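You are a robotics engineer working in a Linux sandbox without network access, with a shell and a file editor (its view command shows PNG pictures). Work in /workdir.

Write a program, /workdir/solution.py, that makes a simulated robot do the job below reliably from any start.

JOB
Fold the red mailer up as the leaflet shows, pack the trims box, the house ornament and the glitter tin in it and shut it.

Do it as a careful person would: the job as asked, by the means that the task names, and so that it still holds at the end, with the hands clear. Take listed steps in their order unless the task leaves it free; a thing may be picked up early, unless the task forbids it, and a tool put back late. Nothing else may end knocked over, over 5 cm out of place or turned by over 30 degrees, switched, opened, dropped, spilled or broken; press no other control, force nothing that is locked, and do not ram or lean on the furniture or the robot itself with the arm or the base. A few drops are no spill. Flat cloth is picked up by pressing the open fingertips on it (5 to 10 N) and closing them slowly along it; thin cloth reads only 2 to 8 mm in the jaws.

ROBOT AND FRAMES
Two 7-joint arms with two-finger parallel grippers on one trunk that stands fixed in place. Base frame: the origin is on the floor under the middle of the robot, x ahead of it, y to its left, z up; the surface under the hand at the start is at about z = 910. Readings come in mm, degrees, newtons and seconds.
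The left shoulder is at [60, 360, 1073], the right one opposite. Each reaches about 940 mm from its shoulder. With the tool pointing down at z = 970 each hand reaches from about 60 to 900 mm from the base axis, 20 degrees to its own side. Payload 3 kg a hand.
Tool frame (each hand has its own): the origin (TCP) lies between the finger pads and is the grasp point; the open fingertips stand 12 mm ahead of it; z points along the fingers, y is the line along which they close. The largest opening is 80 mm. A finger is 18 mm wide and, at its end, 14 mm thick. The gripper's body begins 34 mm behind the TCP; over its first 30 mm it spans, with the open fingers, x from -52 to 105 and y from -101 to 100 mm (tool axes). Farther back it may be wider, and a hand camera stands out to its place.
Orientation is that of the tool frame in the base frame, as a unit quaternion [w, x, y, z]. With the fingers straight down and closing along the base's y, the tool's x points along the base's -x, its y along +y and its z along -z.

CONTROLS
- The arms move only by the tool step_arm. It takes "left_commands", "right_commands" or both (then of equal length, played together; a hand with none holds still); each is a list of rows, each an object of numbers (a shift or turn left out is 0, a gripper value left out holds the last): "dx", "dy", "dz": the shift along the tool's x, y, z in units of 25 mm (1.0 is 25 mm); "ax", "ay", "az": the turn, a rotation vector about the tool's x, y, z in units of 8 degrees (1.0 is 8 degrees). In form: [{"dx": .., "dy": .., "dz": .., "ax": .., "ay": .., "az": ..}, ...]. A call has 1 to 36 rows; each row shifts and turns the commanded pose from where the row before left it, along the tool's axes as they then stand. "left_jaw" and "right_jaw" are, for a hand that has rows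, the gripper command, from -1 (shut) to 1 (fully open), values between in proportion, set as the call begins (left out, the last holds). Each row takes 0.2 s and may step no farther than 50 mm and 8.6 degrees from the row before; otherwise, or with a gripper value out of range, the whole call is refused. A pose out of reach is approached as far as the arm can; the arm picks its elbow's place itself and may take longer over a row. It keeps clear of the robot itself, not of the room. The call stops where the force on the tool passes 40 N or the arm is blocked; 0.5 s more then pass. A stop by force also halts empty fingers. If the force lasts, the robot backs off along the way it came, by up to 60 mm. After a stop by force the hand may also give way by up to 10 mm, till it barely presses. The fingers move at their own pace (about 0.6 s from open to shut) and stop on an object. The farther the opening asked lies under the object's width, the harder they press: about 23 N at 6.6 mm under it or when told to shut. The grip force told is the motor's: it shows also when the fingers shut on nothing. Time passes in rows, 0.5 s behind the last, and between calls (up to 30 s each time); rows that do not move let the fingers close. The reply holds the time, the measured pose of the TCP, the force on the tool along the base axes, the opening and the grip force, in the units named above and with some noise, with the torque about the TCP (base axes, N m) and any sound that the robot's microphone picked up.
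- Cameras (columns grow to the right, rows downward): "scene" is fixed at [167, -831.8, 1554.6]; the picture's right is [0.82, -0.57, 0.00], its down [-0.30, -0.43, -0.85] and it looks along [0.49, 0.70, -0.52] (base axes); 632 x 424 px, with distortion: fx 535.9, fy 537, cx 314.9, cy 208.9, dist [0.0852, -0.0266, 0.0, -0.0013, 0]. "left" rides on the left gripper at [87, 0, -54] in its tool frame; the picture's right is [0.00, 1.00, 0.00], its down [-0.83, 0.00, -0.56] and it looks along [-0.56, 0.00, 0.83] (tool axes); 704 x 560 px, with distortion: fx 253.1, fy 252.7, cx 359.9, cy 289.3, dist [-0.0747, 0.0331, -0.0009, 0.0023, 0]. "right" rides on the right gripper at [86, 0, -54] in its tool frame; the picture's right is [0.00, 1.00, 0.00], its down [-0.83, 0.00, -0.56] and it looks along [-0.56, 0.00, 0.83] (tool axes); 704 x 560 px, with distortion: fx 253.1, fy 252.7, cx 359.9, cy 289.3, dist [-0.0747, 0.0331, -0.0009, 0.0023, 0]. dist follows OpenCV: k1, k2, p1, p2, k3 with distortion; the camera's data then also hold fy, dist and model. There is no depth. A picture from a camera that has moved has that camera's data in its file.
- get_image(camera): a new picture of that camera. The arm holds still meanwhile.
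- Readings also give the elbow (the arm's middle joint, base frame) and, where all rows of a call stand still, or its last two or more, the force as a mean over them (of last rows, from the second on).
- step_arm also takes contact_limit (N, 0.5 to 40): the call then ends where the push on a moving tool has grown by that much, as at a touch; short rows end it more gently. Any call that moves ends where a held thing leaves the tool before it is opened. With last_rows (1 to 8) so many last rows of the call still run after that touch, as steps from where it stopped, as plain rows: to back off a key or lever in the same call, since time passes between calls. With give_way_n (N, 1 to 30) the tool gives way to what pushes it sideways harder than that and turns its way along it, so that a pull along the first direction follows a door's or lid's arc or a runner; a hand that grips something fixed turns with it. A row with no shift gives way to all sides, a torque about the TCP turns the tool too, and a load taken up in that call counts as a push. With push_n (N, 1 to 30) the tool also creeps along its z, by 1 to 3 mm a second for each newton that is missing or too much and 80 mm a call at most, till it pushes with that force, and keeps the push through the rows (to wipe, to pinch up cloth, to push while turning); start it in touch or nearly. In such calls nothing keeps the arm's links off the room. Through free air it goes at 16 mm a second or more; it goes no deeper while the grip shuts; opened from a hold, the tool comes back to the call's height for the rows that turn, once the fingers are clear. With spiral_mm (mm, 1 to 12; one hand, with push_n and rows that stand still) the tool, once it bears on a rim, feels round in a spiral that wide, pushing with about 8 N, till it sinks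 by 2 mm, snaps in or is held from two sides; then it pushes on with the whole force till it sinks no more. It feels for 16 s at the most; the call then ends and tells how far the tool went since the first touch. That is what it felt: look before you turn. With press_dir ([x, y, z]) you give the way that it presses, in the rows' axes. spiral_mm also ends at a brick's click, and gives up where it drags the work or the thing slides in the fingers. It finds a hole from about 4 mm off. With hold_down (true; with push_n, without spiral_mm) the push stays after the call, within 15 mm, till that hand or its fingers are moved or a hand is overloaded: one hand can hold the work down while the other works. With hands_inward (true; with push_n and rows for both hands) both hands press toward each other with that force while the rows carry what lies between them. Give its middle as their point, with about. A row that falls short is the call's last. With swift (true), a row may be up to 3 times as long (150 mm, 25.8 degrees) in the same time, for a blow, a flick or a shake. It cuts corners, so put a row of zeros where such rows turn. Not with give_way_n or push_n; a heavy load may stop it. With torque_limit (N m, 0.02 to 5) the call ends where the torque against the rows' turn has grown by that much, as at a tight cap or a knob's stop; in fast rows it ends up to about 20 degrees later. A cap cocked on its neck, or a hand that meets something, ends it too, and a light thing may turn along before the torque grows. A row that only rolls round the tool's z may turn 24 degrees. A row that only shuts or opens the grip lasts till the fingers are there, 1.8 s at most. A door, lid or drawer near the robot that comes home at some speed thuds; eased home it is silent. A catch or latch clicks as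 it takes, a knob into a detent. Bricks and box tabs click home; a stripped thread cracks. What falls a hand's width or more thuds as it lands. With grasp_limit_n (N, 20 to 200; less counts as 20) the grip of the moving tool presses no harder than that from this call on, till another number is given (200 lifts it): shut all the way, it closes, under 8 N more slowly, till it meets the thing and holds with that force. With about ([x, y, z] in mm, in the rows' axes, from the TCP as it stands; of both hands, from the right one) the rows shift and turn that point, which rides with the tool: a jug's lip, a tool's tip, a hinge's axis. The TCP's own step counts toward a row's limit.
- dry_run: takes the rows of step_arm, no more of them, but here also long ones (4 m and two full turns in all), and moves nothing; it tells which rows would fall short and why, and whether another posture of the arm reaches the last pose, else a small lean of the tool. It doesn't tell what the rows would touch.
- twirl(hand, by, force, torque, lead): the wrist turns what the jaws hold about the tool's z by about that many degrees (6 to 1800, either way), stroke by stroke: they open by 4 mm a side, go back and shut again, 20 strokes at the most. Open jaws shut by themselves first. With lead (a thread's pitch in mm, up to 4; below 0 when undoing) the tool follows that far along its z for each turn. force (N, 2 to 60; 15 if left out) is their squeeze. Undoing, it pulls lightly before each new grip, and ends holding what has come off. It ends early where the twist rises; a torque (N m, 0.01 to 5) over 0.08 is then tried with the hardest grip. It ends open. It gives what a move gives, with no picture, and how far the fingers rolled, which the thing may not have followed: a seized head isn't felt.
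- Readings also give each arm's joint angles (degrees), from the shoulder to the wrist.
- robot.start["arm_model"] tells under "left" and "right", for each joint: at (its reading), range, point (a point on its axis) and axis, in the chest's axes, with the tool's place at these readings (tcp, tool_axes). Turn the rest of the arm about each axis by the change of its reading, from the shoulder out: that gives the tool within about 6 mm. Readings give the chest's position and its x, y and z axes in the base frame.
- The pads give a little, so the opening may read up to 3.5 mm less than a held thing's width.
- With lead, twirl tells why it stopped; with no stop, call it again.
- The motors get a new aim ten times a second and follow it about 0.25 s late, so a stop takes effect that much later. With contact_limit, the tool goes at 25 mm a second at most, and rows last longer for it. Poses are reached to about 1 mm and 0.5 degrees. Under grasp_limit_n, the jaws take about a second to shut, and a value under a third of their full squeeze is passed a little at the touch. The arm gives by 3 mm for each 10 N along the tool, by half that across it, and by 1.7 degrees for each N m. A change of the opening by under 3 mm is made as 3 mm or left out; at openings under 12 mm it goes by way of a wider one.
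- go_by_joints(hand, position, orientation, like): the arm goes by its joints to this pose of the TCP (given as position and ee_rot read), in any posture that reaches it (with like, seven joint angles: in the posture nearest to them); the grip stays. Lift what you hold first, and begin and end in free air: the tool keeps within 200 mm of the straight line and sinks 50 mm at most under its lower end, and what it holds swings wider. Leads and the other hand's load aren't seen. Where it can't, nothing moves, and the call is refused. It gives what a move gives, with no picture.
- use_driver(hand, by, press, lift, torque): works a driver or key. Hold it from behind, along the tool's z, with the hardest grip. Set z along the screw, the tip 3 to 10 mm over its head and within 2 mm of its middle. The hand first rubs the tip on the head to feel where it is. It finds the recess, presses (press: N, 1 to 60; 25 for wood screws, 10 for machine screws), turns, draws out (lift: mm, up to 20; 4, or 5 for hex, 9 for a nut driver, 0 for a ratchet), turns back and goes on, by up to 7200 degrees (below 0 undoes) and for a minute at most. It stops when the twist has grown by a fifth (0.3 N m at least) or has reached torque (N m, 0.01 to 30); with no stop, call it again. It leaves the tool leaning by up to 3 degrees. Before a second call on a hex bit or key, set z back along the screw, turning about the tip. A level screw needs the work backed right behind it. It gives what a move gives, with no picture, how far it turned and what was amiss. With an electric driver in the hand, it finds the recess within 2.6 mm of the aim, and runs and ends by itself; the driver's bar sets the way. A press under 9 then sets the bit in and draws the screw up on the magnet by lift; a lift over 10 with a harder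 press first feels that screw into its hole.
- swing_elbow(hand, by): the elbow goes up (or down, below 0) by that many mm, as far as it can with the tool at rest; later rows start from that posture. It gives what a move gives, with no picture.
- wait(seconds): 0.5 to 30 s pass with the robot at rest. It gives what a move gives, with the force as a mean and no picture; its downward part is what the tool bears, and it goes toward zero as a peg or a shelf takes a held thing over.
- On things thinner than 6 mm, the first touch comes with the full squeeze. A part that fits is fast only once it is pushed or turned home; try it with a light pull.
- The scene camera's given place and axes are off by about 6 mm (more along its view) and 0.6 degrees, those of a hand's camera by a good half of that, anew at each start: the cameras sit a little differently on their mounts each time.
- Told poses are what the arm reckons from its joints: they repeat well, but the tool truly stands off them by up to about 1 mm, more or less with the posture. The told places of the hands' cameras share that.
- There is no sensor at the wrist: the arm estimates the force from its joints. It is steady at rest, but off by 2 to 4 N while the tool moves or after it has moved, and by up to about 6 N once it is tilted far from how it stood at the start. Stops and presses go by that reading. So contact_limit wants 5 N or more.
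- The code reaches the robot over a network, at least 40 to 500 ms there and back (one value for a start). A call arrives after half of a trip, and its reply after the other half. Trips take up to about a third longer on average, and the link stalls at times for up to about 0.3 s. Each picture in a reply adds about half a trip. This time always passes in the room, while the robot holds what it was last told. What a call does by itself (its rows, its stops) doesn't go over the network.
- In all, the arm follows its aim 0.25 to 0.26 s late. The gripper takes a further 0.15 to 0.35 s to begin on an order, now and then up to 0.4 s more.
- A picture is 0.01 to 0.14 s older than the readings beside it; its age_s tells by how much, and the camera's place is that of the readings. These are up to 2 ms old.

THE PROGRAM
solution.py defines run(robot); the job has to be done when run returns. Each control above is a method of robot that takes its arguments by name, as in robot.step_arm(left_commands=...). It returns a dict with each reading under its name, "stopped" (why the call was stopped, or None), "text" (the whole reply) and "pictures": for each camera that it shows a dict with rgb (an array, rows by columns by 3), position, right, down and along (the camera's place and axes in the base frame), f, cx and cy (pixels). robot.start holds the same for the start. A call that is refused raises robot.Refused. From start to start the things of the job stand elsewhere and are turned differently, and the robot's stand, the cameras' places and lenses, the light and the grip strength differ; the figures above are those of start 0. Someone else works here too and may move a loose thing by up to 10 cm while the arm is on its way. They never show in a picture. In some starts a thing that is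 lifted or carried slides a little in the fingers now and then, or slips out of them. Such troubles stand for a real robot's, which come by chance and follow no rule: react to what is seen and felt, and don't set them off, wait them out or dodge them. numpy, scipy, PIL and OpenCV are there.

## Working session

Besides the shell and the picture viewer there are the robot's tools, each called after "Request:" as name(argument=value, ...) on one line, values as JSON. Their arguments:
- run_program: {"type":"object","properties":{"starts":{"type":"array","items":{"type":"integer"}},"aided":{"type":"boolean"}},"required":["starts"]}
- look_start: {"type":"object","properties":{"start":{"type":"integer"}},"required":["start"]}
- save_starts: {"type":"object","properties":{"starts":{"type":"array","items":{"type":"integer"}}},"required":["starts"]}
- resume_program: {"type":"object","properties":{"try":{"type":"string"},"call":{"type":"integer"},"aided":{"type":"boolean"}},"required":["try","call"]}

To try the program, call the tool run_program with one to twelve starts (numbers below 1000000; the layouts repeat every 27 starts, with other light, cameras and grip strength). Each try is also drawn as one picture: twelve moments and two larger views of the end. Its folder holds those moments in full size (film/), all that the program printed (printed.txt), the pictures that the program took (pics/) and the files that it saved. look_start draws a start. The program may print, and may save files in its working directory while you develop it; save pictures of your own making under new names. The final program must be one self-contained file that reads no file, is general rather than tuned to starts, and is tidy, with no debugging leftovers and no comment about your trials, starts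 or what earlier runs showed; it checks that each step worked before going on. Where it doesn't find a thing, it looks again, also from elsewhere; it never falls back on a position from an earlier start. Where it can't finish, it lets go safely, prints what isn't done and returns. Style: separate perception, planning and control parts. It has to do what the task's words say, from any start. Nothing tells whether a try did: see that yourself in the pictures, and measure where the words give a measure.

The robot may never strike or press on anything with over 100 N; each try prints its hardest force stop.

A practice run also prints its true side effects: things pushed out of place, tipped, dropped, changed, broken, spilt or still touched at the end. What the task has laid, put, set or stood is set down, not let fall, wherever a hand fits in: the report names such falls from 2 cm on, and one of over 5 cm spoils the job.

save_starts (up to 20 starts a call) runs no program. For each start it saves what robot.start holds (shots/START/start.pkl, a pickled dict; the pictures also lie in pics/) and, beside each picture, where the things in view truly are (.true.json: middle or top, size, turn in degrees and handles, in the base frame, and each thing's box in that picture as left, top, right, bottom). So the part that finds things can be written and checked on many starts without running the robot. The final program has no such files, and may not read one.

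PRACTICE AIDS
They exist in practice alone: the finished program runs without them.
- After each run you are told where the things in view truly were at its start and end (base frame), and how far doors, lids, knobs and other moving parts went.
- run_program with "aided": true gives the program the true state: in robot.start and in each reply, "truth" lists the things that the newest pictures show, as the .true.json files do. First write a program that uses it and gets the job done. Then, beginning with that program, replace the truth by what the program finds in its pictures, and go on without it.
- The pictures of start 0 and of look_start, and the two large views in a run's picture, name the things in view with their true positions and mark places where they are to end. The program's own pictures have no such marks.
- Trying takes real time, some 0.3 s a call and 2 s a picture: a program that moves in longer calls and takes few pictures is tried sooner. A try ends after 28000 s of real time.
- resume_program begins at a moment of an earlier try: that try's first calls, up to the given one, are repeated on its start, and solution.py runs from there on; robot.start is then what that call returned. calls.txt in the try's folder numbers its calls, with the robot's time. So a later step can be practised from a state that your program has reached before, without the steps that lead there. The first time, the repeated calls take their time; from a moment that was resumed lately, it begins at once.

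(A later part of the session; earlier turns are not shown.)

```bash
cd /workdir; cat last.sh; grep -v "^call\|^ *[0-9]" runs/112_start41/log.txt | cut -c1-220 | head -120
```

```text
# bash last.sh RUN [tail] [pattern]: the log without single moves
for d in /workdir/runs/$1*; do echo "-- $(basename $d) $(grep -a '^Trying' $d/printed.txt | cut -c1-150 | tr '\n' ' ')"; grep -v '^  \.#' $d/log.txt | grep -E "${3:-.}" | tail -n ${2:-200} | cut -c1-${W:-190}; done
== 8 pack the trims box call 432 t=718
  .#434 t=722 stand_by>travel:1753 l p[ 431  390 1200] F[ 0 -2  0] w29.5 g0  | [  7 -34  -9 132  -5  82   0]
  .#437 t=727 pick_up>come_over:1857 r p[ 729 -219 1022] F[-1  0  0] w69.8 g0  | [ -8  24  22  96  -7  55 -22]
 #438 trims box True [ 736 -216  -51] err (array([-0.8,  1.4,  0. , -0.2]), 0) [298.3 168.5   9. ]
  .#440 t=729 pick_up>grip:1887 r p[ 734 -218  959] F[-1  0  1] w69.8 g0  | [ -7  29  21  98  -9  48 -22]
  .#441 t=731 pick_up>grip:1888 r p[ 736 -217  927] F[0 1 1] w69.8 g0  | [ -6  32  20  99 -10  45 -22]
  .#442 t=733 pick_up>grip:1889 r p[ 736 -217  926] F[0 1 0] w48.5 g29  HELD[-0.6 -0.4  7.6] tilt 0 | [ -6  32  20  99 -11  45 -21]
  .#443 MOVED trims box [ 737 -216  919  -52] -> [ 734 -217  950  -52    0] since 442
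  .#443 t=735 pick_up>grip:1890 r p[ 733 -218  958] F[0 1 0] w48.5 g29  HELD[-0.6  0.4  7.9] tilt 0 | [ -7  29  21  99  -9  48 -22]
  .#445 MOVED trims box [ 734 -217  950  -52] -> [ 721 -130 1081  -90    7] since 443
  .#445 t=738 pack>put_in:2301 r p[ 720 -130 1088] F[ 0 -1  1] w48.5 g29  HELD[-1.5 -0.4  7.5] tilt 7 | [ 6 28 17 78 -8 76 23]
  #446 DRY put_in>_in_reach:1613 right hand would fall short: row 14, 15, 16, 18, 20, 22 (row 14: joint 5, 7 at its end (1 is at the shoulder); short by 1.0 mm and 7.0 degrees; another posture of the arm reaches the last
== TROUBLE #446 a move of the right hand is out of reach
  .#447 t=740 go_back:1592 r p[ 720 -130 1090] F[ 0 -1  0] w48.5 g29  HELD[-1.5  0.2  7.6] tilt 7 | [ 7 28 17 77 -8 76 24]
  .#449 MOVED trims box [ 721 -130 1082  -90] -> [ 735 -217  951  -52    0] since 447
  .#449 t=744 go_back:1592 r p[ 733 -218  959] F[ 0 -1  0] w48.5 g28  HELD[-0.8 -0.5  8.1] tilt 0 | [ -7  29  21  99 -10  48 -21]
  .#450 MOVED trims box [ 735 -217  951  -52] -> [ 737 -215  919  -52    0] since 449
  .#450 t=746 go_back:1592 r p[ 735 -216  927] F[2 0 0] w48.5 g29  HELD[-1.2 -0.1  7.9] tilt 0 | [ -6  32  20  99 -11  45 -21]
  .#451 t=748 go_back:1592 r p[ 735 -216  927] F[ 2 -1  1] w48.5 g29  HELD[-0.5  0.4  7.7] tilt 0 | [ -6  32  20  99 -11  45 -21]
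  .#452 t=750 go_back:1595 r p[ 735 -216  927] F[ 2 -1  1] w70.6 g0  | [ -6  32  20  99 -11  45 -21]
  .#453 t=752 go_back:1592 r p[ 734 -218  959] F[ 0 -1  0] w70.6 g0  | [ -7  29  21  98 -10  48 -22]
  .#455 t=754 go_back:1592 r p[ 729 -219 1021] F[ 0  0 -1] w70.6 g0  | [ -8  24  22  96  -7  55 -22]
  .#457 t=758 look>retire:1666 r p[ 458  -79 1144] F[0 0 2] w70.6 g0  | [ 10 -30  25 147  36  30 -37]
  .#459 t=762 look>retire:1666 l p[ 457  241 1145] F[ 0  0 -1] w29.5 g0  | [ 30 -43 -17 157   9  34 -37]
 #461 pack>look 0.86 [568  81 -90] err [-0.4  0.6  0.1] lbe~89
  .#463 t=767 stand_by>travel:1753 l p[ 430  390 1199] F[ 2 -1 -2] w29.5 g0  | [  6 -34  -8 132  -5  82   0]
  .#465 t=770 seek>travel:1753 r p[ 700 -216 1199] F[0 0 0] w70.6 g0  | [-10  12  26  88  -9  72  18]
  .#468 t=776 look>retire:1666 r p[ 458  -79 1146] F[-1  0  0] w70.6 g0  | [ 18 -29  16 147  29  29 -32]
  .#470 t=781 look>retire:1666 l p[ 458  240 1145] F[ 0 -1 -1] w29.5 g0  | [ 29 -43 -16 157  10  35 -37]
 #472 begin>look 0.84 [568  81 -90] err [-0.2  0.5  0.1] lbe~89
  .#474 t=786 stand_by>travel:1753 l p[ 430  390 1201] F[ 0 -1 -2] w29.5 g0  | [  6 -34  -8 132  -4  82   0]
  .#477 t=790 pick_up>come_over:1857 r p[ 730 -218 1022] F[0 1 0] w70.6 g0  | [  6  23   6  96   1  55 -27]
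 #478 trims box True [ 735 -214  -51] err (array([-0.7,  0.6,  0. ,  1.1]), 0) [295.9 167.6   9. ]
  .#480 t=792 pick_up>grip:1887 r p[ 732 -216  959] F[-1  0  1] w70.6 g0  | [  6  28   6  99   1  48 -28]
  .#481 t=794 pick_up>grip:1888 r p[ 734 -215  927] F[0 1 1] w70.6 g0  | [  6  30   6  99   0  44 -28]
  .#482 t=796 pick_up>grip:1889 r p[ 734 -216  927] F[0 1 0] w48.5 g28  HELD[-0.6 -0.6  7.9] tilt 0 | [  6  30   6  99   0  44 -28]
  .#483 MOVED trims box [ 736 -215  919  -51] -> [ 734 -216  951  -51    0] since 482
  .#483 t=797 pick_up>grip:1890 r p[ 732 -217  959] F[1 1 0] w48.5 g29  HELD[-1.2 -0.2  7.8] tilt 0 | [  6  28   6  99   0  47 -28]
  .#486 MOVED trims box [ 734 -216  951  -51] -> [ 570  116 1015  -90   20] since 483
  .#486 t=806 put_in>carry:1945 r p[ 568  114 1022] F[ 0 -1  0] w48.5 g28  HELD[-0.9 -0.2  8.1] tilt 20 | [ 26  20  16 105   7  37  37]
 #488 check put_in>check_place:1689 0.78 [0.5 1.  0.1]
  .#490 MOVED trims box [ 570  116 1015  -90] -> [571 128 934 -91  20] since 488
  .#490 t=809 pack>put_in:2303 r p[569 126 941] F[ 0 -1  2] w48.5 g28  HELD[-1.  -1.   7.7] tilt 20 | [ 29  29  15 106   6  28  38]
  .#491 MOVED trims box [571 128 934 -91] -> [572 133 922 -91   0] since 490
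  .#491 t=811 pack>put_in:2305 r p[569 126 942] F[ 0 -1  2] w55.4 g0  HELD[-0.3 -0.6 20.8] tilt 0 | [ 29  29  15 106   6  28  38]
  .#492 t=813 pack>put_in:2309 r p[569 129 941] F[ 0 -1  1] w47.5 g0  HELD[-0.2 -0.2 20.4] tilt 0 | [ 29  29  15 106   6  28  38]
  .#493 t=815 pack>put_in:2310 r p[570 125 941] F[0 1 0] w53.5 g0  HELD[ 0.2  4.1 21.9] tilt 0 | [ 28  28  16 106   6  28  38]
  .#495 t=818 pack>put_in:2311 r p[ 569  114 1031] F[-1 -1  0] w53.5 g0  | [ 27  20  16 105   7  38  38]
 #496 trims box True [572 138 -91] err (array([-0.1,  1.6,  0. ,  0.7]), 0) [-55.5   4.4  12. ]
  .#498 t=823 look>retire:1666 r p[ 457  -80 1145] F[ 0 -1  0] w53.5 g0  | [ 26 -28   9 148  22  27 -27]
  .#500 t=827 look>retire:1666 l p[ 458  240 1144] F[ 1  0 -1] w29.5 g0  | [ 28 -42 -14 156  12  35 -39]
 #502 pack>look 0.85 [567  82 -90] err [-0.6 -0.  -0. ]
== 9 pack the house ornament call 502 t=827
  .#504 t=832 stand_by>travel:1753 l p[ 430  390 1199] F[ 0 -1 -1] w29.5 g0  | [  4 -34  -6 132  -4  82  -1]
  .#506 t=838 look_down>travel:1753 r p[ 472 -313 1169] F[0 0 2] w53.5 g0  | [  21  -43   -9  152  -36   45 -127]
  .#509 t=841 look_down>travel:1753 r p[ 525 -213 1171] F[0 0 1] w53.5 g0  | [  24  -26   -1  139  -34   45 -117]
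 #510 house ornament True [ 527 -266   10] err (array([ 0.6, -0.7,  0. ,  0.6]), 0) [347.  -41.2   9. ]
  .#511 t=844 stand_by>travel:1753 l p[ 430  390 1200] F[ 0 -1 -1] w29.5 g0  | [  4 -34  -6 132  -4  82  -1]
  .#513 t=849 stand_by>travel:1753 l p[ 430  390 1200] F[ 0 -1 -1] w29.5 g0  | [  4 -34  -6 132  -4  82  -1]
  .#516 t=854 pick_up>come_over:1857 r p[ 528 -254 1018] F[0 0 2] w70.6 g0  | [ 17  -5   0 132 -16  59 -61]
 #517 house ornament True [ 524 -265    9] err (array([-1.9, -0.5,  0. ,  0.2]), 0) [347.  -41.2   9. ]
  .#519 t=856 pick_up>grip:1887 r p[ 525 -263  958] F[0 1 2] w70.6 g0  | [ 16   0   0 137 -19  50 -59]
  .#520 t=858 pick_up>grip:1888 r p[ 524 -267  926] F[0 1 1] w70.6 g0  | [ 15   3   0 138 -20  45 -57]
  .#521 t=860 pick_up>grip:1889 r p[ 524 -267  926] F[0 1 0] w49.7 g29  HELD[-4.7  0.5  5.8] tilt 1 | [ 15   3   0 138 -20  46 -57]
  .#522 MOVED house ornament [ 524 -264  919   -4] -> [ 525 -259  951   -4    1] since 521
  .#522 t=861 pick_up>grip:1890 r p[ 525 -261  957] F[ 2  1 -1] w49.7 g29  HELD[-3.7  0.1  5.5] tilt 1 | [ 16   0   0 137 -19  50 -58]
  .#526 MOVED house ornament [ 525 -259  951   -4] -> [ 709 -198  950   76    0] since 522
  .#526 t=868 park>carry:1945 r p[ 713 -198  957] F[0 0 1] w49.7 g29  HELD[-5.7  0.7  5.9] tilt 0 | [  10   23    6  109  -15   36 -142]
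  .#527 MOVED house ornament [ 709 -198  950   76] -> [ 715 -199  920   76    0] since 526
  .#527 t=870 pick_up>park:1960 r p[ 718 -199  926] F[ 0 -1  1] w49.4 g29  HELD[-4.6  0.5  5.2] tilt 0 | [  10   26    5  108  -16   33 -141]
  .#528 t=872 pick_up>park:1961 r p[ 718 -199  926] F[ 0 -1  1] w69.6 g0  | [  10   26    5  108  -16   33 -141]
  .#530 t=874 park>come_over:1857 r p[ 705 -197 1019] F[0 0 0] w69.6 g0  | [   8   17    8  108  -13   43 -144]
 #531 house ornament True [ 714 -200   77] err (array([-0.6, -0.7,  0. ,  0.9]), 0) [280.9 147.7   9. ]
  .#532 t=876 stand_by>travel:1753 l p[ 430  390 1200] F[ 0  0 -1] w29.5 g0  | [  4 -34  -6 132  -4  82  -1]
  .#535 t=883 pick_up>come_over:1857 r p[ 712 -199 1020] F[0 0 0] w69.6 g0  | [ 28  21 -15 100   3  53  26]
 #536 house ornament True [ 713 -197   76] err (array([-1.9,  2.4,  0. ,  0.4]), 0) [280.9 147.7   9. ]
  .#538 t=885 pick_up>grip:1887 r p[ 714 -196  959] F[0 1 1] w69.6 g0  | [ 27  26 -14 102   4  47  26]
  .#539 t=887 pick_up>grip:1888 r p[ 718 -198  927] F[0 1 2] w69.6 g0  | [ 27  29 -14 102   5  43  25]
  .#540 t=889 pick_up>grip:1889 r p[ 717 -197  927] F[0 1 0] w49.4 g29  HELD[ 3.2 -0.2  7.5] tilt 0 | [ 27  29 -14 102   5  43  26]
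  .#541 t=891 pick_up>grip:1890 r p[ 715 -198  958] F[-1  0  0] w25.2 g0  | [ 27  26 -14 102   4  46  26]
  #541 pick_up>grip:1890 stopped in row 3 (right hand): the held thing left the tool; the commanded pose is now the measured one
== TROUBLE #541 the thing left the fingers
  .#543 t=896 look>retire:1666 r p[ 457  -77 1144] F[-2 -2  1] w0.0 g20  | [ 53 -29 -19 148  -6  25  -6]
  #544 go_by_joints retire>take_posture:1548  [  7 -31  27 146  38  31 -38] [  4 -34  -6 132  -4  82  -1]
  .#546 t=903 look>retire:1666 l p[ 458  241 1145] F[0 0 0] w29.5 g0  | [ 26 -42 -13 156  14  36 -40]
 #548 pack>look 0.84 [568  82 -90] err [-0.5  0.4  0. ]
  .#550 t=908 stand_by>travel:1753 l p[ 430  390 1200] F[ 0 -2 -1] w29.5 g0  | [  2 -34  -5 133  -3  82  -2]
  .#552 t=911 seek>travel:1753 r p[ 683 -196 1199] F[ 0 -1  1] w0.0 g20  | [-12  10  31  91  -8  71  19]
  .#555 t=917 look>retire:1666 r p[ 458  -78 1145] F[-1 -2  1] w0.0 g20  | [ 16 -29  19 147  31  29 -33]
  .#557 t=921 look>retire:1666 l p[ 457  243 1145] F[ 1 -1 -1] w29.5 g0  | [ 25 -42 -12 156  16  36 -41]
 #559 begin>look 0.84 [567  82 -90] err [-0.6  0.2 -0. ]
  .#561 t=926 stand_by>travel:1753 l p[ 430  390 1200] F[ 0 -2 -2] w29.5 g0  | [  1 -34  -4 132  -2  82  -2]
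  .#564 t=932 pick_up>come_over:1857 r p[ 708 -197 1022] F[ 1  1 -1] w69.6 g0  | [  0  21  17 100 -12  54  35]
 #565 house ornament True [ 710 -197   76] err (array([-2. ,  2.3,  0. , -0.6]), 0) [281.2 144.6   9. ]
  .#567 t=934 pick_up>grip:1887 r p[ 711 -197  959] F[1 1 1] w69.6 g0  | [ -1  26  18 103 -15  47  38]
  .#568 t=936 pick_up>grip:1888 r p[ 713 -198  927] F[1 0 3] w69.6 g0  | [ -1  29  17 103 -16  44  38]
  .#569 t=938 pick_up>grip:1889 r p[ 713 -198  927] F[1 0 3] w49.4 g29  HELD[ 2.2 -0.1  7.6] tilt 0 | [ -1  29  17 103 -16  44  39]
  .#570 MOVED house ornament [ 712 -198  919   77] -> [ 710 -198  951   77    0] since 569
  .#570 t=939 pick_up>grip:1890 r p[ 711 -198  958] F[2 0 1] w49.4 g29  HELD[ 2.  -0.7  7.2] tilt 0 | [ -1  26  18 103 -15  47  38]
  .#572 MOVED house ornament [ 710 -198  951   77] -> [ 718 -131 1083   90    7] since 570
  .#572 t=942 pack>put_in:2301 r p[ 720 -130 1090] F[0 0 0] w49.4 g29  HELD[ 2.2 -0.7  7.2] tilt 7 | [  3  29  22  77 -11  76  25]
  #573 DRY put_in>_in_reach:1613 right hand would fall short: row 18, 20, 22 (row 18: joint 5, 7 at its end (1 is at the shoulder); short by 16.0 mm and 1.0 degrees; another posture of the arm reaches the last pose)
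== TROUBLE #573 a move of the right hand is out of reach
  .#574 t=943 go_back:1592 r p[ 720 -131 1089] F[1 0 0] w49.4 g29  HELD[ 2.2 -0.4  7.4] tilt 7 | [  3  29  22  77 -10  76  25]
  .#576 MOVED house ornament [ 718 -131 1082   90] -> [ 710 -197  951   77    0] since 574
  .#576 t=948 go_back:1592 r p[ 711 -198  959] F[0 1 1] w49.4 g29  HELD[2.2 0.2 7.4] tilt 0 | [ -2  26  18 102 -15  47  38]
  .#577 MOVED house ornament [ 710 -197  951   77] -> [ 713 -199  919   77    0] since 576
  .#577 t=949 go_back:1592 r p[ 714 -198  927] F[0 0 2] w49.4 g29  HELD[ 2.1 -0.8  7.9] tilt 0 | [ -1  29  17 103 -16  44  38]
  .#578 t=951 go_back:1592 r p[ 714 -198  927] F[0 0 2] w49.4 g29  HELD[ 2.2 -0.   7.2] tilt 0 | [ -1  29  17 103 -16  44  38]
  .#579 t=953 go_back:1595 r p[ 714 -198  927] F[-1 -1  3] w70.3 g0  | [ -1  29  17 103 -16  44  38]
  .#580 t=955 go_back:1592 r p[ 712 -198  959] F[-1  0  0] w70.3 g0  | [ -1  26  18 102 -15  47  38]
  .#582 t=957 go_back:1592 r p[ 709 -198 1022] F[ 1  1 -1] w70.3 g0  | [ -2  21  19 100 -12  54  35]
  .#584 t=962 look>retire:1666 r p[ 459  -79 1146] F[-1 -2  1] w70.3 g0  | [ 27 -28   8 148  21  27 -26]
  .#586 t=967 look>retire:1666 l p[ 457  242 1145] F[-1  0  0] w29.5 g0  | [ 24 -42 -11 156  16  36 -42]
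 #588 pack>look 0.83 [568  82 -90] err [-0.5  0.1 -0. ]
  .#590 t=972 stand_by>travel:1753 l p[ 429  390 1200] F[ 0  0 -1] w29.5 g0  | [  0 -34  -3 132  -2  82  -2]
  .#592 t=975 seek>travel:1753 r p[ 681 -198 1200] F[1 0 1] w70.3 g0  | [ 9  8  7 91 -4 71 17]
  .#595 t=981 look>retire:1666 r p[ 457  -78 1146] F[-1 -2  1] w70.3 g0  | [ 34 -28   1 148  14  26 -21]
  .#597 t=986 look>retire:1666 l p[ 457  243 1146] F[1 0 0] w29.5 g0  | [ 24 -42 -11 156  18  36 -43]
 #599 begin>look 0.88 [567  82 -90] err [-0.5  0.4 -0. ]
```

View /workdir/runs/112_start41/film.png

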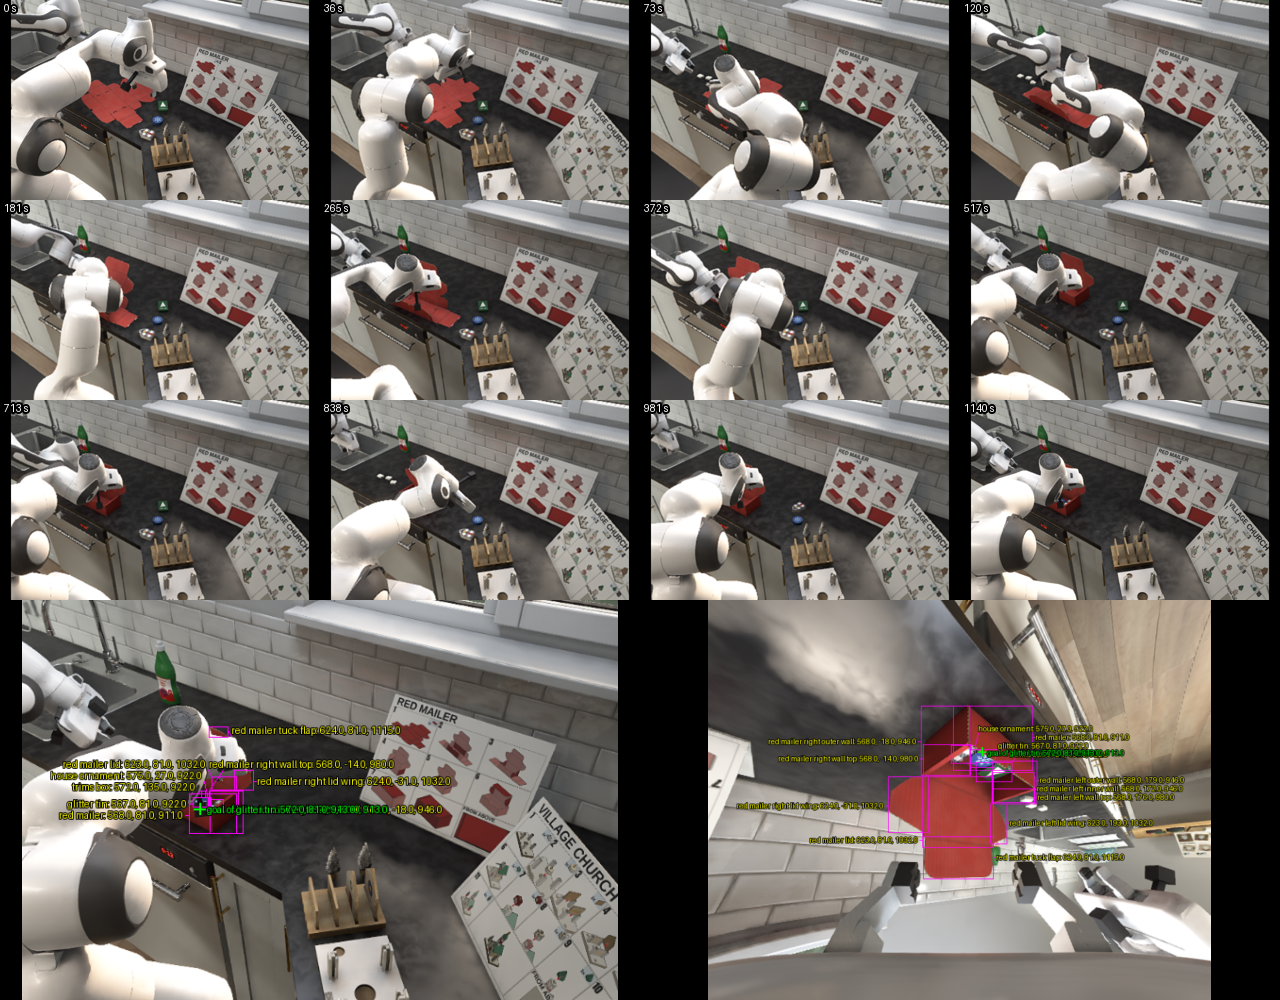

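```bash
cd /workdir; cat src/p1_model.py
```

```text
"""Fold a roll-end mailer, pack three things in it and shut it, with two arms.

Lengths are in mm, angles in degrees, poses are 4 x 4 matrices. The mailer's frame has its origin
under the middle of the base panel, with u (x) to the right, v (y) toward the lid and z up.
The parts of this file: models, perception, planning, control and the job's steps.
"""
import itertools
import re
from contextlib import suppress
from functools import partial

import cv2
import numpy as np
from scipy import ndimage
from scipy.spatial.transform import Rotation

SIDES = {"right": 1, "left": -1}


class Trouble(Exception):
    """A step did not go as planned."""


# =================================================================================================
# Models: poses, the mailer, the things and the hand
# =================================================================================================

def sin(angle):
    return np.sin(np.radians(angle))


def cos(angle):
    return np.cos(np.radians(angle))


def bearing(x, y):
    return np.degrees(np.arctan2(y, x))


def wrap(angle, period=360):
    return (angle + period / 2) % period - period / 2


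def shift(x=0.0, y=0.0, z=0.0):
    pose = np.eye(4)
    pose[:3, 3] = x, y, z
    return pose


def turn(axis, angle, about=(0, 0, 0)):
    """A turn about the line along "x", "y" or "z" through the given point."""
    i, j = {"x": (1, 2), "y": (2, 0), "z": (0, 1)}[axis]
    pose = np.eye(4)
    pose[i, i] = pose[j, j] = cos(angle)
    pose[j, i], pose[i, j] = sin(angle), -sin(angle)
    pose[:3, 3] = about - pose[:3, :3] @ about
    return pose


def make_pose(position, axes):
    pose = shift(*position)
    pose[:3, :3] = axes[:3, :3]
    return pose


def inverse(pose):
    return make_pose(-pose[:3, :3].T @ pose[:3, 3], pose[:3, :3].T)


def apply(pose, points):
    return np.asarray(points, float) @ pose[:3, :3].T + pose[:3, 3]


def flat_pose(x, y, z, yaw):
    return shift(x, y, z) @ turn("z", yaw)


def yaw_of(pose):
    return bearing(pose[0, 0], pose[1, 0])


def mirrored(pose, side):
    """A tool pose written for the mailer's right side (1), on the given side."""
    return np.diag([side, 1.0, 1, 1]) @ pose @ np.diag([1.0, side, 1, 1])


def downward(azimuth, pitch=0.0, roll=0.0):
    """The hand pointing down, its camera toward the azimuth. Pitch leans its top toward the
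    camera, roll leans it toward the tool's y."""
    return turn("z", azimuth) @ np.diag([1.0, -1, -1, 1]) @ turn("y", -pitch) @ turn("x", roll)


def pointing(z, x):
    """The hand with its fingers along z and its camera toward x."""
    return make_pose((0, 0, 0), np.column_stack([x, np.cross(z, x), z]))


def placed(point, axes, tool_point=(0, 0, 0)):
    """The tool pose with these axes that has its tool_point at the point."""
    return make_pose(point - axes[:3, :3] @ tool_point, axes)


def backed(pose, distance):
    return pose @ shift(z=-distance)


def raised(pose, height):
    return shift(z=height) @ pose


CARD = 3.0                                       # thickness; the creases lie in its middle
FRONT_V, BACK_V, LID_V, TUCK_V = -54.1, 54.1, 122.1, 226.0
EAR_U, WING_U, OUTER_U, TOP_U, INNER_U, END_U = 94.9, 86.7, 98.3, 166.2, 173.1, 238.5
FRONT_HEIGHT = 67.3


def blank_panels():
    """name: (parent, the crease's axis, its place, its sense, outline) of the flat blank."""
    def strip(u, v0, v1):
        return [(-u, v0), (u, v0), (u, v1), (-u, v1)]

    panels = {
        "base": (None, "x", 0, 0, strip(OUTER_U, FRONT_V, BACK_V)),
        "front": ("base", "x", FRONT_V, -1, strip(EAR_U, FRONT_V - FRONT_HEIGHT, FRONT_V)),
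        "back": ("base", "x", BACK_V, 1, strip(EAR_U, BACK_V, LID_V)),
        "lid": ("back", "x", LID_V, 1, strip(WING_U, LID_V, TUCK_V)),
        "tuck": ("lid", "x", TUCK_V, 1, [(-82, TUCK_V), (82, TUCK_V), (82, 270), (76, 281),
                                         (65, 286.6), (-65, 286.6), (-76, 281), (-82, 270)]),
    }
    ear = [(EAR_U, 57), (144.3, 57), (144.3, 103.7), (118, 118.2), (EAR_U, 119.3)]
    flaps = {
        "front ear": ("front", EAR_U, [(u, -v) for u, v in ear]),
        "back ear": ("back", EAR_U, ear),
        "wing": ("lid", WING_U, [(WING_U, 123), (105, 127.6), (123, 140), (136, 153.5), (145.3, 168.5),
                                 (145.3, 198), (WING_U, 219.3)]),
        "outer": ("base", OUTER_U, [(OUTER_U, -55.4), (TOP_U, -55.4), (TOP_U, 55.4),
                                    (OUTER_U, 55.4)]),
        "top": ("outer", TOP_U, [(TOP_U, -51.4), (INNER_U, -51.4), (INNER_U, 51.4), (TOP_U, 51.4)]),
        "inner": ("top", INNER_U, [(INNER_U, -51.4), (END_U, -47.9), (END_U, 47.9), (INNER_U, 51.4)]),
    }
    for (side, sign), (name, (parent, u, outline)) in itertools.product(SIDES.items(), flaps.items()):
        parent = f"{side} {parent}" if parent in flaps else parent
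        panels[f"{side} {name}"] = (parent, "y", sign * u, -sign, [(sign * a, b) for a, b in outline])
    return panels


PANELS = blank_panels()
CREASES = list(PANELS)[1:]


def hangs_on(panel, crease):
    return panel is not None and (panel == crease or hangs_on(PANELS[panel][0], crease))


BEYOND = {crease: np.array([hangs_on(panel, crease) for panel in PANELS]) for crease in CREASES}


def rolled_side(side):
    """The angles of that side's creases once its wall is rolled in."""
    return {f"{side} {name}": 89.5 for name in ("outer", "top", "inner", "front ear", "back ear")}


def crease_turn(name, angle):
    """How a panel moves against its parent when its crease is folded by the angle."""
    _, axis, place, sense, _ = PANELS[name]
    about = (0, place, CARD / 2) if axis == "x" else (place, 0, CARD / 2)
    return turn(axis, sense * angle, about)


def mailer_pose(state):
    return flat_pose(state["x"], state["y"], state["z"], state["yaw"])


def panel_poses(state):
    """The poses of all panels, from a state that holds x, y, z, yaw and the creases' angles."""
    poses = {"base": mailer_pose(state)}
    for name in CREASES:
        poses[name] = poses[PANELS[name][0]] @ crease_turn(name, state[name])
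    return np.array(list(poses.values()))


THING_HEIGHT = 18.0
THINGS = {                                       # outlines seen from above; the width is along x
    "trims box": [(-25, -40), (25, -40), (25, 40), (-25, 40)],
    "house ornament": [(-25, -37.5), (25, -37.5), (25, 12.5), (0, 37.5), (-25, 12.5)],
    "glitter tin": [(26 * cos(a), 26 * sin(a)) for a in range(0, 360, 20)],
}

TIP = 12.0                                       # the fingertips stand this far ahead of the TCP
FINGER = 14.0                                    # a fingertip's thickness
HALF_FINGER = 9.0                                # half of its width
OPEN = 80.0
WRIST = 220.0                                    # the wrist lies this far behind the TCP


def corners(xs, ys, zs):
    return list(itertools.product(xs, ys, zs))


def hand_parts(opening):
    """The gripper as convex parts, each given by its corners in the tool frame."""
    parts = [
        corners((-19, 19), (-101, 101), (-34,)) + corners((-26, 26), (-98, 98), (-100,)),
        corners((-34, 34), (-90, 90), (-105, -150)),
        corners((-52, -26), (-17, 17), (-45, -82)),
        [(x, y, z) for x, z in ((78, -61), (96, -48), (110, -69), (91, -83)) for y in (-14, 14)],
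        [(x, y, z) for x, z in ((26, -90), (26, -102), (82, -66), (86, -78)) for y in (-6, 6)],
        [(45 * cos(a), 45 * sin(a), z) for a in range(0, 360, 45) for z in (-105, -WRIST - 50)],
    ]
    for s in (1, -1):
        pad, back = s * opening / 2, s * (opening / 2 + FINGER)
        waist = corners((-HALF_FINGER, HALF_FINGER), (pad, back), (-8,))
        parts.append(waist + corners((-HALF_FINGER, HALF_FINGER), (pad, back), (TIP,)))
        parts.append(waist + corners((-10.5, 10.5), (pad + 2 * s, back + 12 * s), (-34,)))
    return [np.array(part, float) for part in parts]


def wire_points(part, count):
    """Points on the lines between all the corners of a convex part."""
    first, second = np.triu_indices(len(part), 1)
    share = np.linspace(0, 1, count)[:, None, None]
    return (part[first] * share + part[second] * (1 - share)).reshape(-1, 3)
```

```bash
cd /workdir; cat src/p3_things.py src/p3_world.py
```

```text
def top_colours(name, x, y):
    """How a thing that lies on the dark counter looks from above, at these places on it."""
    white = (225, 225, 225)
    if name == "trims box":
        layers = [(True, (55, 105, 65)), ((y > -10) & (np.abs(x) < (32 - y) * 0.345), white),
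                  ((np.abs(x) < 19) & (np.abs(y + 24.5) < 4), (105, 145, 115))]
    elif name == "house ornament":
        column, row = np.abs(np.abs(x) - 13.7) < 7, np.abs(wrap(y - 3, 28.3)) < 7
        layers = [(True, (70, 70, 75)), (column | row, (125, 125, 125)), (column & row, white),
                  ((np.abs(x) < 5.5) & (y < -12), (150, 55, 60)),
                  ((np.abs(x) < 5.5) & (np.abs(y - 8) < 5.5), (215, 185, 100))]
    else:
        radius, angle = np.hypot(x, y), np.abs(wrap(bearing(x, y), 60))
        out, aside = radius * cos(angle), radius * sin(angle)
        twigs = (aside < 4) & ((np.abs(out - aside - 9) < 1) | (np.abs(out - aside - 13) < 0.7))
        layers = [(True, (55, 85, 160)), ((radius < 18) & ((aside < 0.9) | twigs), white)]
    colours = np.full((*x.shape, 3), 50, np.float32)
    for where, colour in layers:
        colours[where & (depth_in(THINGS[name], x, y) > 0)] = colour
    return colours


def depth_in(outline, x, y):
    """How far places lie inside a convex, counter-clockwise outline."""
    outline = np.array(outline, float)
    sides = np.roll(outline, -1, 0) - outline
    sides /= np.linalg.norm(sides, axis=1, keepdims=True)
    return np.min([dx * (y - b) - dy * (x - a) for (a, b), (dx, dy) in zip(outline, sides)], 0)


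def features(rgb):
    """Brightness and, weighted more, two colour differences."""
    return (rgb @ np.array([[0.33, 1.5, -0.5], [0.33, -1.5, -0.5], [0.33, 0, 1]])).astype(np.float32)


def detail(view, points, state):
    """How many pixels of the view a square mm of a level face at the points fills."""
    to_eye = view.pose(state)[:3, 3] - points
    return view.focal.prod() * np.maximum(to_eye[..., 2], 0) / np.linalg.norm(to_eye, axis=-1) ** 3


def search_things(views, state, names, grid, z):
    """Looks for the things' tops at that height. Gives the likeliest poses of each thing's foot."""
    points, blend, weights = grid.points(z), 0, 1e-9
    for view in views:
        pixels = view.project(points, state)
        weight = (sample(view.shown, pixels) * detail(view, points, state) ** 2)[..., None]
        blend, weights = blend + weight * sample(view.rgb, pixels), weights + weight
    seen = cv2.GaussianBlur(features(blend / weights), (0, 0), 2 / grid.cell)
    patch = Grid((-16 * grid.cell, 17 * grid.cell), (-16 * grid.cell, 17 * grid.cell), grid.cell)
    found = {}
    for name in names:
        yaws, scores = np.arange(0, 60 if name == "glitter tin" else 360, 12), []
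        for yaw in yaws:
            x, y, _ = np.moveaxis(apply(turn("z", -yaw), patch.points(0)), -1, 0)
            pattern = cv2.GaussianBlur(features(top_colours(name, x, y)), (0, 0), 2 / grid.cell)
            mask = np.float32(depth_in(THINGS[name], x, y) > -7)
            pattern = (pattern - pattern[mask > 0].mean(0)) * mask[..., None]
            sums, squares = (cv2.filter2D(image, -1, mask) for image in (seen, seen ** 2))
            spread = np.sqrt(np.maximum(squares - sums ** 2 / mask.sum(), 0).sum(-1) + 100 * mask.sum())
            match = sum(cv2.filter2D(seen[..., k], -1, pattern[..., k]) for k in range(3))
            scores.append(match / spread / np.linalg.norm(pattern))
        best = np.max(scores, 0)
        peaks = np.argwhere(best == ndimage.maximum_filter(best, int(30 / grid.cell)))
        peaks = peaks[np.argsort(-best[tuple(peaks.T)])[:3]]
        found[name] = [flat_pose(*grid.place(peak), z - THING_HEIGHT,
                                 yaws[np.argmax([score[tuple(peak)] for score in scores])]) for peak in peaks]
    return found


def fit_thing(views, state, name, pose, spread=(10, 10, 0, 0, 0, 15)):
    """Fits a thing's pose to the views, as freely as the spread (three shifts, three turns) says.
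    Gives the pose and how well its top matches, from 0 to 1."""
    grid = Grid((-42, 42.1), (-42, 42.1), 0.5)
    inside = depth_in(THINGS[name], grid.x, grid.y)[::3, ::3] > 2
    points = grid.points(THING_HEIGHT)[::3, ::3][inside]
    pattern = cv2.GaussianBlur(features(top_colours(name, grid.x, grid.y)), (0, 0), 2.4)[::3, ::3][inside]

    def standard(values, use):
        """Without the even slope that glare adds, and of unit spread."""
        ramps = points[use] / 20
        values = values - ramps @ np.linalg.lstsq(ramps, values, rcond=None)[0]
        return values.ravel() / np.sqrt((values ** 2).sum(1).mean() + 25)

    def moved(change):
        values = [change.get(k, 0.0) for k in range(6)]
        return pose @ make_pose(values[:3], Rotation.from_rotvec(values[3:], True).as_matrix())

    def pairs(change):
        for view, use in usable:
            pixels = view.project(apply(moved(change), points[use]), state)
            yield standard(features(sample(view.rgb, pixels)), use), standard(pattern[use], use)

    def misses(change):
        return np.concatenate([seen - wanted for seen, wanted in pairs(change)])

    usable = [(view, sample(view.shown, view.project(apply(pose, points), state)) > 0.99) for view in views]
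    usable = [(view, use) for view, use in usable if use.mean() > 0.5]
    sharpness = [detail(view, pose[:3, 3], state) * use.mean() ** 4 for view, use in usable]
    usable = [pair for pair, sharp in zip(usable, sharpness) if sharp > max(sharpness) / 3]
    if not usable:
        return pose, 0.0
    spread = {k: value for k, value in enumerate(spread) if value}
    change = prior = dict.fromkeys(spread, 0.0)
    for _ in range(9):
        change, _ = solve(misses, change, prior, spread, 1.5, nudge=0.4)
    return moved(change), max(np.corrcoef(*pair)[0, 1] for pair in pairs(change))


def body_points(name):
    return np.array([(x, y, z) for x, y in THINGS[name] for z in (0, THING_HEIGHT)], float)


def rests(name):
    """The poses in which a fallen thing can lie over the origin: face down, or on an edge along x."""
    outline = np.array(THINGS[name], float)
    yield turn("y", 180, (0, 0, THING_HEIGHT / 2))
    for a, b in list(zip(outline, np.roll(outline, -1, 0)))[:1 if name == "glitter tin" else 3]:
        pose = turn("x", 90) @ turn("z", -bearing(*(b - a)))
        points = apply(pose, body_points(name))
        yield shift(*-(points.min(0) + points.max(0) * (1, 1, 0)) / (2, 2, 1)) @ pose


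def colour_mask(view, name):
    """The pixels that may show a thing from any side: those of its own colour, and white ones."""
    r, g, b = cv2.split(view.rgb)
    white = (view.rgb.min(-1) > 1.7 * np.median(view.rgb.min(-1)[view.red < 0.5])) & (view.red < 0.5)
    tint = {"trims box": (g - np.maximum(r, b)) / (g + 12), "glitter tin": (b - np.maximum(r, g)) / (b + 12)}
    own = tint[name] > 0.16 if name in tint else white
    return [cv2.morphologyEx(np.uint8(mask * view.shown), cv2.MORPH_CLOSE, np.ones((5, 5)))
            for mask in (own, own | white)]


def search_fallen(views, state, name, z):
    """Looks for a thing by its colour and its silhouettes alone, as it may lie any way up. Gives how well
    they match, from 0 to 1, the level pose under it and how it rests on that."""
    masks, body = [colour_mask(view, name) for view in views], body_points(name)

    def match(place, rest):
        scores = []
        for view, (own, mask) in zip(views, masks):
            pixels = view.project(apply(flat_pose(*place[:2], z, place[2]) @ rest, body), state)
            if sample(view.shown, pixels).mean() > 0.8:
                corner = np.maximum(pixels.min(0).astype(int) - 8, 0)
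                window = tuple(map(slice, corner[::-1], pixels.max(0).astype(int)[::-1] + 9))
                inside = cv2.fillConvexPoly(np.zeros_like(mask[window]),
                                            cv2.convexHull(np.int32((pixels - corner) * 8)), 1, shift=3)
                near = cv2.dilate(inside, np.ones((11, 11)))
                share = (inside & mask[window]).sum() / (inside * view.shown[window] + (near - inside) * mask[window]).sum()
                scores.append(share * min(3 * own[window][inside > 0].mean(), 1))
        return sum(scores) / (len(scores) + 0.1)

    guesses = []
    for view, (own, _) in zip(views, masks):
        _, _, blobs, middles = cv2.connectedComponentsWithStats(own)
        eye, rays = view.pose(state)[:3, 3], view.rays(middles[1:], state)
        for area, ray in zip(blobs[1:, cv2.CC_STAT_AREA], rays):
            distance = (z + 20 - eye[2]) / min(ray[2], -0.01)
            if distance < 700 and 500 < area * distance ** 2 / view.focal.prod() < 9000:
                guesses += [((*(eye + ray * distance)[:2], yaw), rest) for yaw in range(0, 360, 30) for rest in rests(name)]
    best = (0.0, None, None)
    for place, rest in sorted(guesses, key=lambda guess: -match(*guess))[:12]:
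        for step in (12, 8, 6, 4, 3, 2, 1.5, 1):
            place = max((place + step * np.array(way) for way in itertools.product((0, -1, 1), repeat=3)),
                        key=lambda option: match(option, rest))
        best = max(best, (match(place, rest), flat_pose(*place[:2], z, place[2]), rest), key=lambda fit: fit[0])
    return best


def bare_counter(view, state):
    """Which pixels have the colour of the counter round the mailer, and which are also smooth."""
    ring = apply(mailer_pose(state), [(280 * cos(a), 70 + 260 * sin(a), 0) for a in range(0, 360, 3)])
    ring = view.project(ring, state)
    colours = sample(view.rgb, ring)[sample(view.shown, ring) > 0.99]
    if len(colours) < 15:
        return np.zeros((2, *view.shown.shape), np.float32)
    level = colours.mean(1)
    relative = (view.rgb + 10) / (np.median(colours[level <= np.percentile(level, 70)], 0) + 10)
    plain = (relative.max(-1) < 1.9) & (np.ptp(relative, axis=-1) < 0.22 * relative.mean(-1))
    shade = np.log(relative.mean(-1))
    rough = np.abs(cv2.GaussianBlur(shade, (0, 0), 0.8) - cv2.GaussianBlur(shade, (0, 0), 3))
    smooth = cv2.GaussianBlur(rough, (0, 0), 3) < 0.02
    return np.float32([plain * view.shown, (plain & smooth) * view.shown])


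def find_counter_edge(views, state):
    """The counter's front edge as (x at y = 0, x per y), or None. Seen from over the counter it is
    a long line of change, with bare counter behind it, that keeps its place from view to view."""
    grid = Grid((200, 760), (-400, 520), 2.0)
    slopes = np.arange(-0.06, 0.061, 0.003)
    lines = 0
    for view in views:
        pixels = grid.pixels(view, state["z"], state)
        colours = np.log(cv2.GaussianBlur(sample(view.rgb, pixels), (7, 1), 0) + 15)
        change = np.minimum(np.linalg.norm(np.gradient(colours, axis=0), axis=-1), 0.2)
        blank = cv2.dilate(sample(view.red, pixels), np.ones((9, 9))) > 0.5
        plain = sample(bare_counter(view, state)[0], pixels)
        foreign = sample(view.shown, pixels) * (1 - plain) * ~blank
        behind = np.roll(cv2.blur(plain, (1, 9)), -8, 0) * (1 - np.roll(cv2.blur(foreign, (1, 61)), -34, 0)) ** 2
        change *= (sample(view.shown, pixels) > 0.99) & ~blank & (grid.x < view.pose(state)[0, 3] - 10)
        change *= behind * np.minimum(detail(view, grid.points(state["z"]), state), 0.5)
        shears = [np.array([[1, 0, 0], [k, 1, k * grid.corner[1] / grid.cell]]) for k in slopes]
        sums = np.array([cv2.warpAffine(change, shear, change.shape[::-1],
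                                        flags=cv2.WARP_INVERSE_MAP + cv2.INTER_LINEAR).sum(1) for shear in shears])
        lines = lines + np.sqrt(np.maximum(sums - ndimage.median_filter(sums, (1, 15)), 0) + 0.5) - np.sqrt(0.5)
    k, row = np.unravel_index(lines[:, 2:-2].argmax(), lines[:, 2:-2].shape)
    peak = lines[k, row:row + 5]
    if peak.max() < 2:
        return None
    return grid.corner[0] + grid.cell * np.average(row + np.arange(5), weights=peak ** 2), slopes[k]


MAP = Grid((300, 1204), (-700, 700), 4.0)
LEVELS = np.array([3, 12, 24, 40, 60, 85, 110, 150, 200, 260])


def carve_heights(views, state):
    """How high something may stand on each cell of the MAP: all that no view sees through to bare
    counter."""
    grid = Grid((302, 1200), (-698, 700), 2 * MAP.cell)
    points = np.array([grid.points(state["z"] + level) for level in LEVELS])
    open_ground, free = np.zeros(grid.x.shape, bool), np.zeros(points.shape[:-1], bool)
    for view in views:
        plain, smooth = bare_counter(view, state)
        pixels = view.project(points, state)
        open_ground |= sample(cv2.erode(plain, np.ones((3, 3))), pixels[0]) > 0.99
        free |= sample(smooth, pixels) > 0.99
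        free[LEVELS > 100] |= sample(cv2.erode(plain, np.ones((7, 7))), pixels[LEVELS > 100]) > 0.99
    open_ground |= ndimage.binary_dilation(grid.cover(blank_outlines(mailer_pose(state))))
    heights = np.concatenate([[0], LEVELS[1:], [500]])[np.cumprod(~free, 0).sum(0)]
    return np.where(ndimage.binary_dilation(~open_ground), heights, 0.0).repeat(2, 0).repeat(2, 1)


def slope_heights(views, state, place):
    """The same where a printed face, such as the leaflet's, leans back behind a place. Two views
    show such a face alike only if it is taken to lie where it does."""
    greys = [np.log(view.rgb.mean(-1) + 20) for view in views]
    prints = [(cv2.GaussianBlur(grey, (0, 0), 1.5) - cv2.GaussianBlur(grey, (0, 0), 6)) * view.shown
              for grey, view in zip(greys, views)]

    def likeness(y, height, face, pool):
        foot, skew, lean = face
        points = np.stack([foot + skew * (y - place[1]) + lean * height, y, state["z"] + height], -1)
        a, b = (sample(image, view.project(points, state)) for image, view in zip(prints, views))
        return pool(a * b) / np.sqrt((pool(a * a) + 1e-3) * (pool(b * b) + 1e-3))

    patch = np.meshgrid(place[1] + np.arange(-120, 121, 6), np.arange(10, 151, 5.0))
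    face, steps = np.array([place[0] + 110, 0, 0.6]), np.array([7, 0.08, 0.16])
    for counts in ((13, 3, 2), (2, 2, 2), (2, 2, 2), (2, 2, 2)):
        options = face + steps * list(itertools.product(*(range(-count, count + 1) for count in counts)))
        face, steps = max(options, key=lambda option: likeness(*patch, option, np.mean)), steps / 2
    behind = MAP.x - face[0] - face[1] * (MAP.y - place[1])
    heights = np.maximum(behind, 0) / max(face[2], 0.1)
    alike = likeness(MAP.y, heights, face, partial(ndimage.gaussian_filter, sigma=24 / MAP.cell)) > 0.6
    return np.where(alike & (behind > -20) & (likeness(*patch, face, np.mean) > 0.6), heights + 10, 500)


class World:
    """What is known of the mailer, the things and the cameras' mounts."""

    MOUNT_SPREAD = {key: size * (1.7 if camera == "scene" else 1) for camera, keys in MOUNT_KEYS.items()
                    for key, size in zip(keys, (3.5, 3.5, 4.5, 0.35, 0.35, 0.35))}

    def __init__(self, z):
        self.state = {**dict.fromkeys([*CREASES, *self.MOUNT_SPREAD, "x", "y", "yaw"], 0.0), "z": z}
        self.things = {}                         # name: the pose of its foot
        self.rests = {}                          # name: how it rests on that, if it isn't face up
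        self.packed = {}                         # name: that pose in the mailer's frame
        self.locked = set()                      # creases that can't move any more

    @property
    def mailer(self):
        return mailer_pose(self.state)

    def expect(self, pose):
        self.accept({**self.state, "x": pose[0, 3], "y": pose[1, 3], "yaw": yaw_of(pose)})

    def calibrate(self, views, freedom=1.0):
        """Fits the cameras' mounts together with the flat blank. Tells whether all agrees."""
        spread = {key: size * freedom for key, size in self.MOUNT_SPREAD.items()}
        self.state, share = fit_mailer(views, self.state, {"x": 20, "y": 20, "yaw": 5, **spread})
        return share > 0.7

    def accept(self, state):
        self.state = state
        self.things.update({name: self.mailer @ pose for name, pose in self.packed.items()})

    def track(self, views, moved, suspects):
        """The mailer's state and the share of its rims found. moved: crease: the angle it should now
        have; suspects: the creases that may stand at any angle."""
        fits = []
        for prior in ({**self.state, **moved}, self.state)[:1 + bool(moved)]:
            fits.append(self._measure_folds(views, *self.locate(views, prior, moved), suspects))
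            if fits[-1][1] > 0.78:
                break
        return max(fits, key=lambda fit: fit[1])

    def locate(self, views, prior, moved=()):
        """The mailer's state, near the prior one or shifted, and the share of its rims found."""
        fit = self._fit(views, prior, moved)
        if fit[1] < 0.75:
            overlap, state = Overlap(views), prior
            for step, count in ((24, 11), (8, 5)):
                offsets = np.array(sorted(np.arange(-5, 6) * step, key=abs)[:count])
                state = overlap.scan(state, x=state["x"] + offsets, y=state["y"] + offsets)
                state = overlap.scan(state, yaw=state["yaw"] + offsets / 4)
            other = self._fit(views, state, moved)
            if other[1] > fit[1] + 0.05:
                return other
        return fit

    def _fit(self, views, prior, moved):
        spread = {name: 8 if name in moved else 2 for name in CREASES if name not in self.locked}
        return fit_mailer(views, prior, {"x": 8, "y": 8, "yaw": 4, **spread})

    def _measure_folds(self, views, state, share, suspects):
        """Tries every angle for the creases whose panels don't clearly show where the state has them."""
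        overlap, angles, changed = Overlap(views), np.arange(-15.0, 127, 3), []
        expected, found = rim_support(views, state)
        for name in suspects:
            if name in self.locked or found @ BEYOND[name] > 0.65 * expected @ BEYOND[name] + 2:
                continue
            options = [{**state, name: angle} for angle in (state[name], *angles)]
            supports = [rim_support(views, option) for option in options]
            scores = np.array([np.dot((-0.45, 1), support).sum() + overlap(option) / 10
                               for support, option in zip(supports, options)])
            best = scores.argmax()
            if scores[best] > scores[0] + 3.5 and supports[best][1] @ BEYOND[name] > 4:
                state, (expected, found) = options[best], supports[best]
                changed.append(name)
        return self._fit(views, state, changed) if changed else (state, share)

    def find_things(self, views, names, height=0.0):
        """Searches the counter for things. Gives the names of those that were not found."""
        grid, z = Grid((350, 1020), (-600, 600), 3.0), self.state["z"] + height + THING_HEIGHT
        missing = []
        for name, guesses in search_things(views, self.state, names, grid, z).items():
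            pose, match = max((fit_thing(views, self.state, name, guess) for guess in guesses), key=lambda fit: fit[1])
            if match > GOOD_MATCH[name]:
                self.things[name] = pose
                self.rests.pop(name, None)
            else:
                missing.append(name)
        return missing

    def find_fallen(self, views, name):
        """Tells whether a thing that doesn't show its top was found."""
        match, pose, rest = search_fallen(views, self.state, name, self.state["z"])
        if match > 0.62:
            self.things[name], self.rests[name] = pose, rest
        return match > 0.62

    def standing_height(self, name):
        """How high a thing is that has come to stand on an edge; 0 if it lies flat."""
        height = apply(self.rests.get(name, np.eye(4)), body_points(name))[:, 2].max()
        return height * (height > 2 * THING_HEIGHT)

    def track_thing(self, views, name):
        """Tells whether the thing was found again, at its last place or elsewhere."""
        if name in self.rests:
            return self.find_fallen(views, name)
        pose, match = fit_thing(views, self.state, name, self.things[name])
        if match > GOOD_MATCH[name] - 0.25 * (displacement(name, pose, self.things[name]) < 6):
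            self.things[name] = pose
            return True
        return not self.find_things(views, [name])


def displacement(name, a, b):
    """How far a thing's outline lies apart in two poses."""
    outline = [(0, 0, 0)] if name == "glitter tin" else [(x, y, 0) for x, y in THINGS[name]]
    return np.linalg.norm(apply(a, outline) - apply(b, outline), axis=1).max()


GOOD_MATCH = {"trims box": 0.82, "house ornament": 0.82, "glitter tin": 0.66}
```

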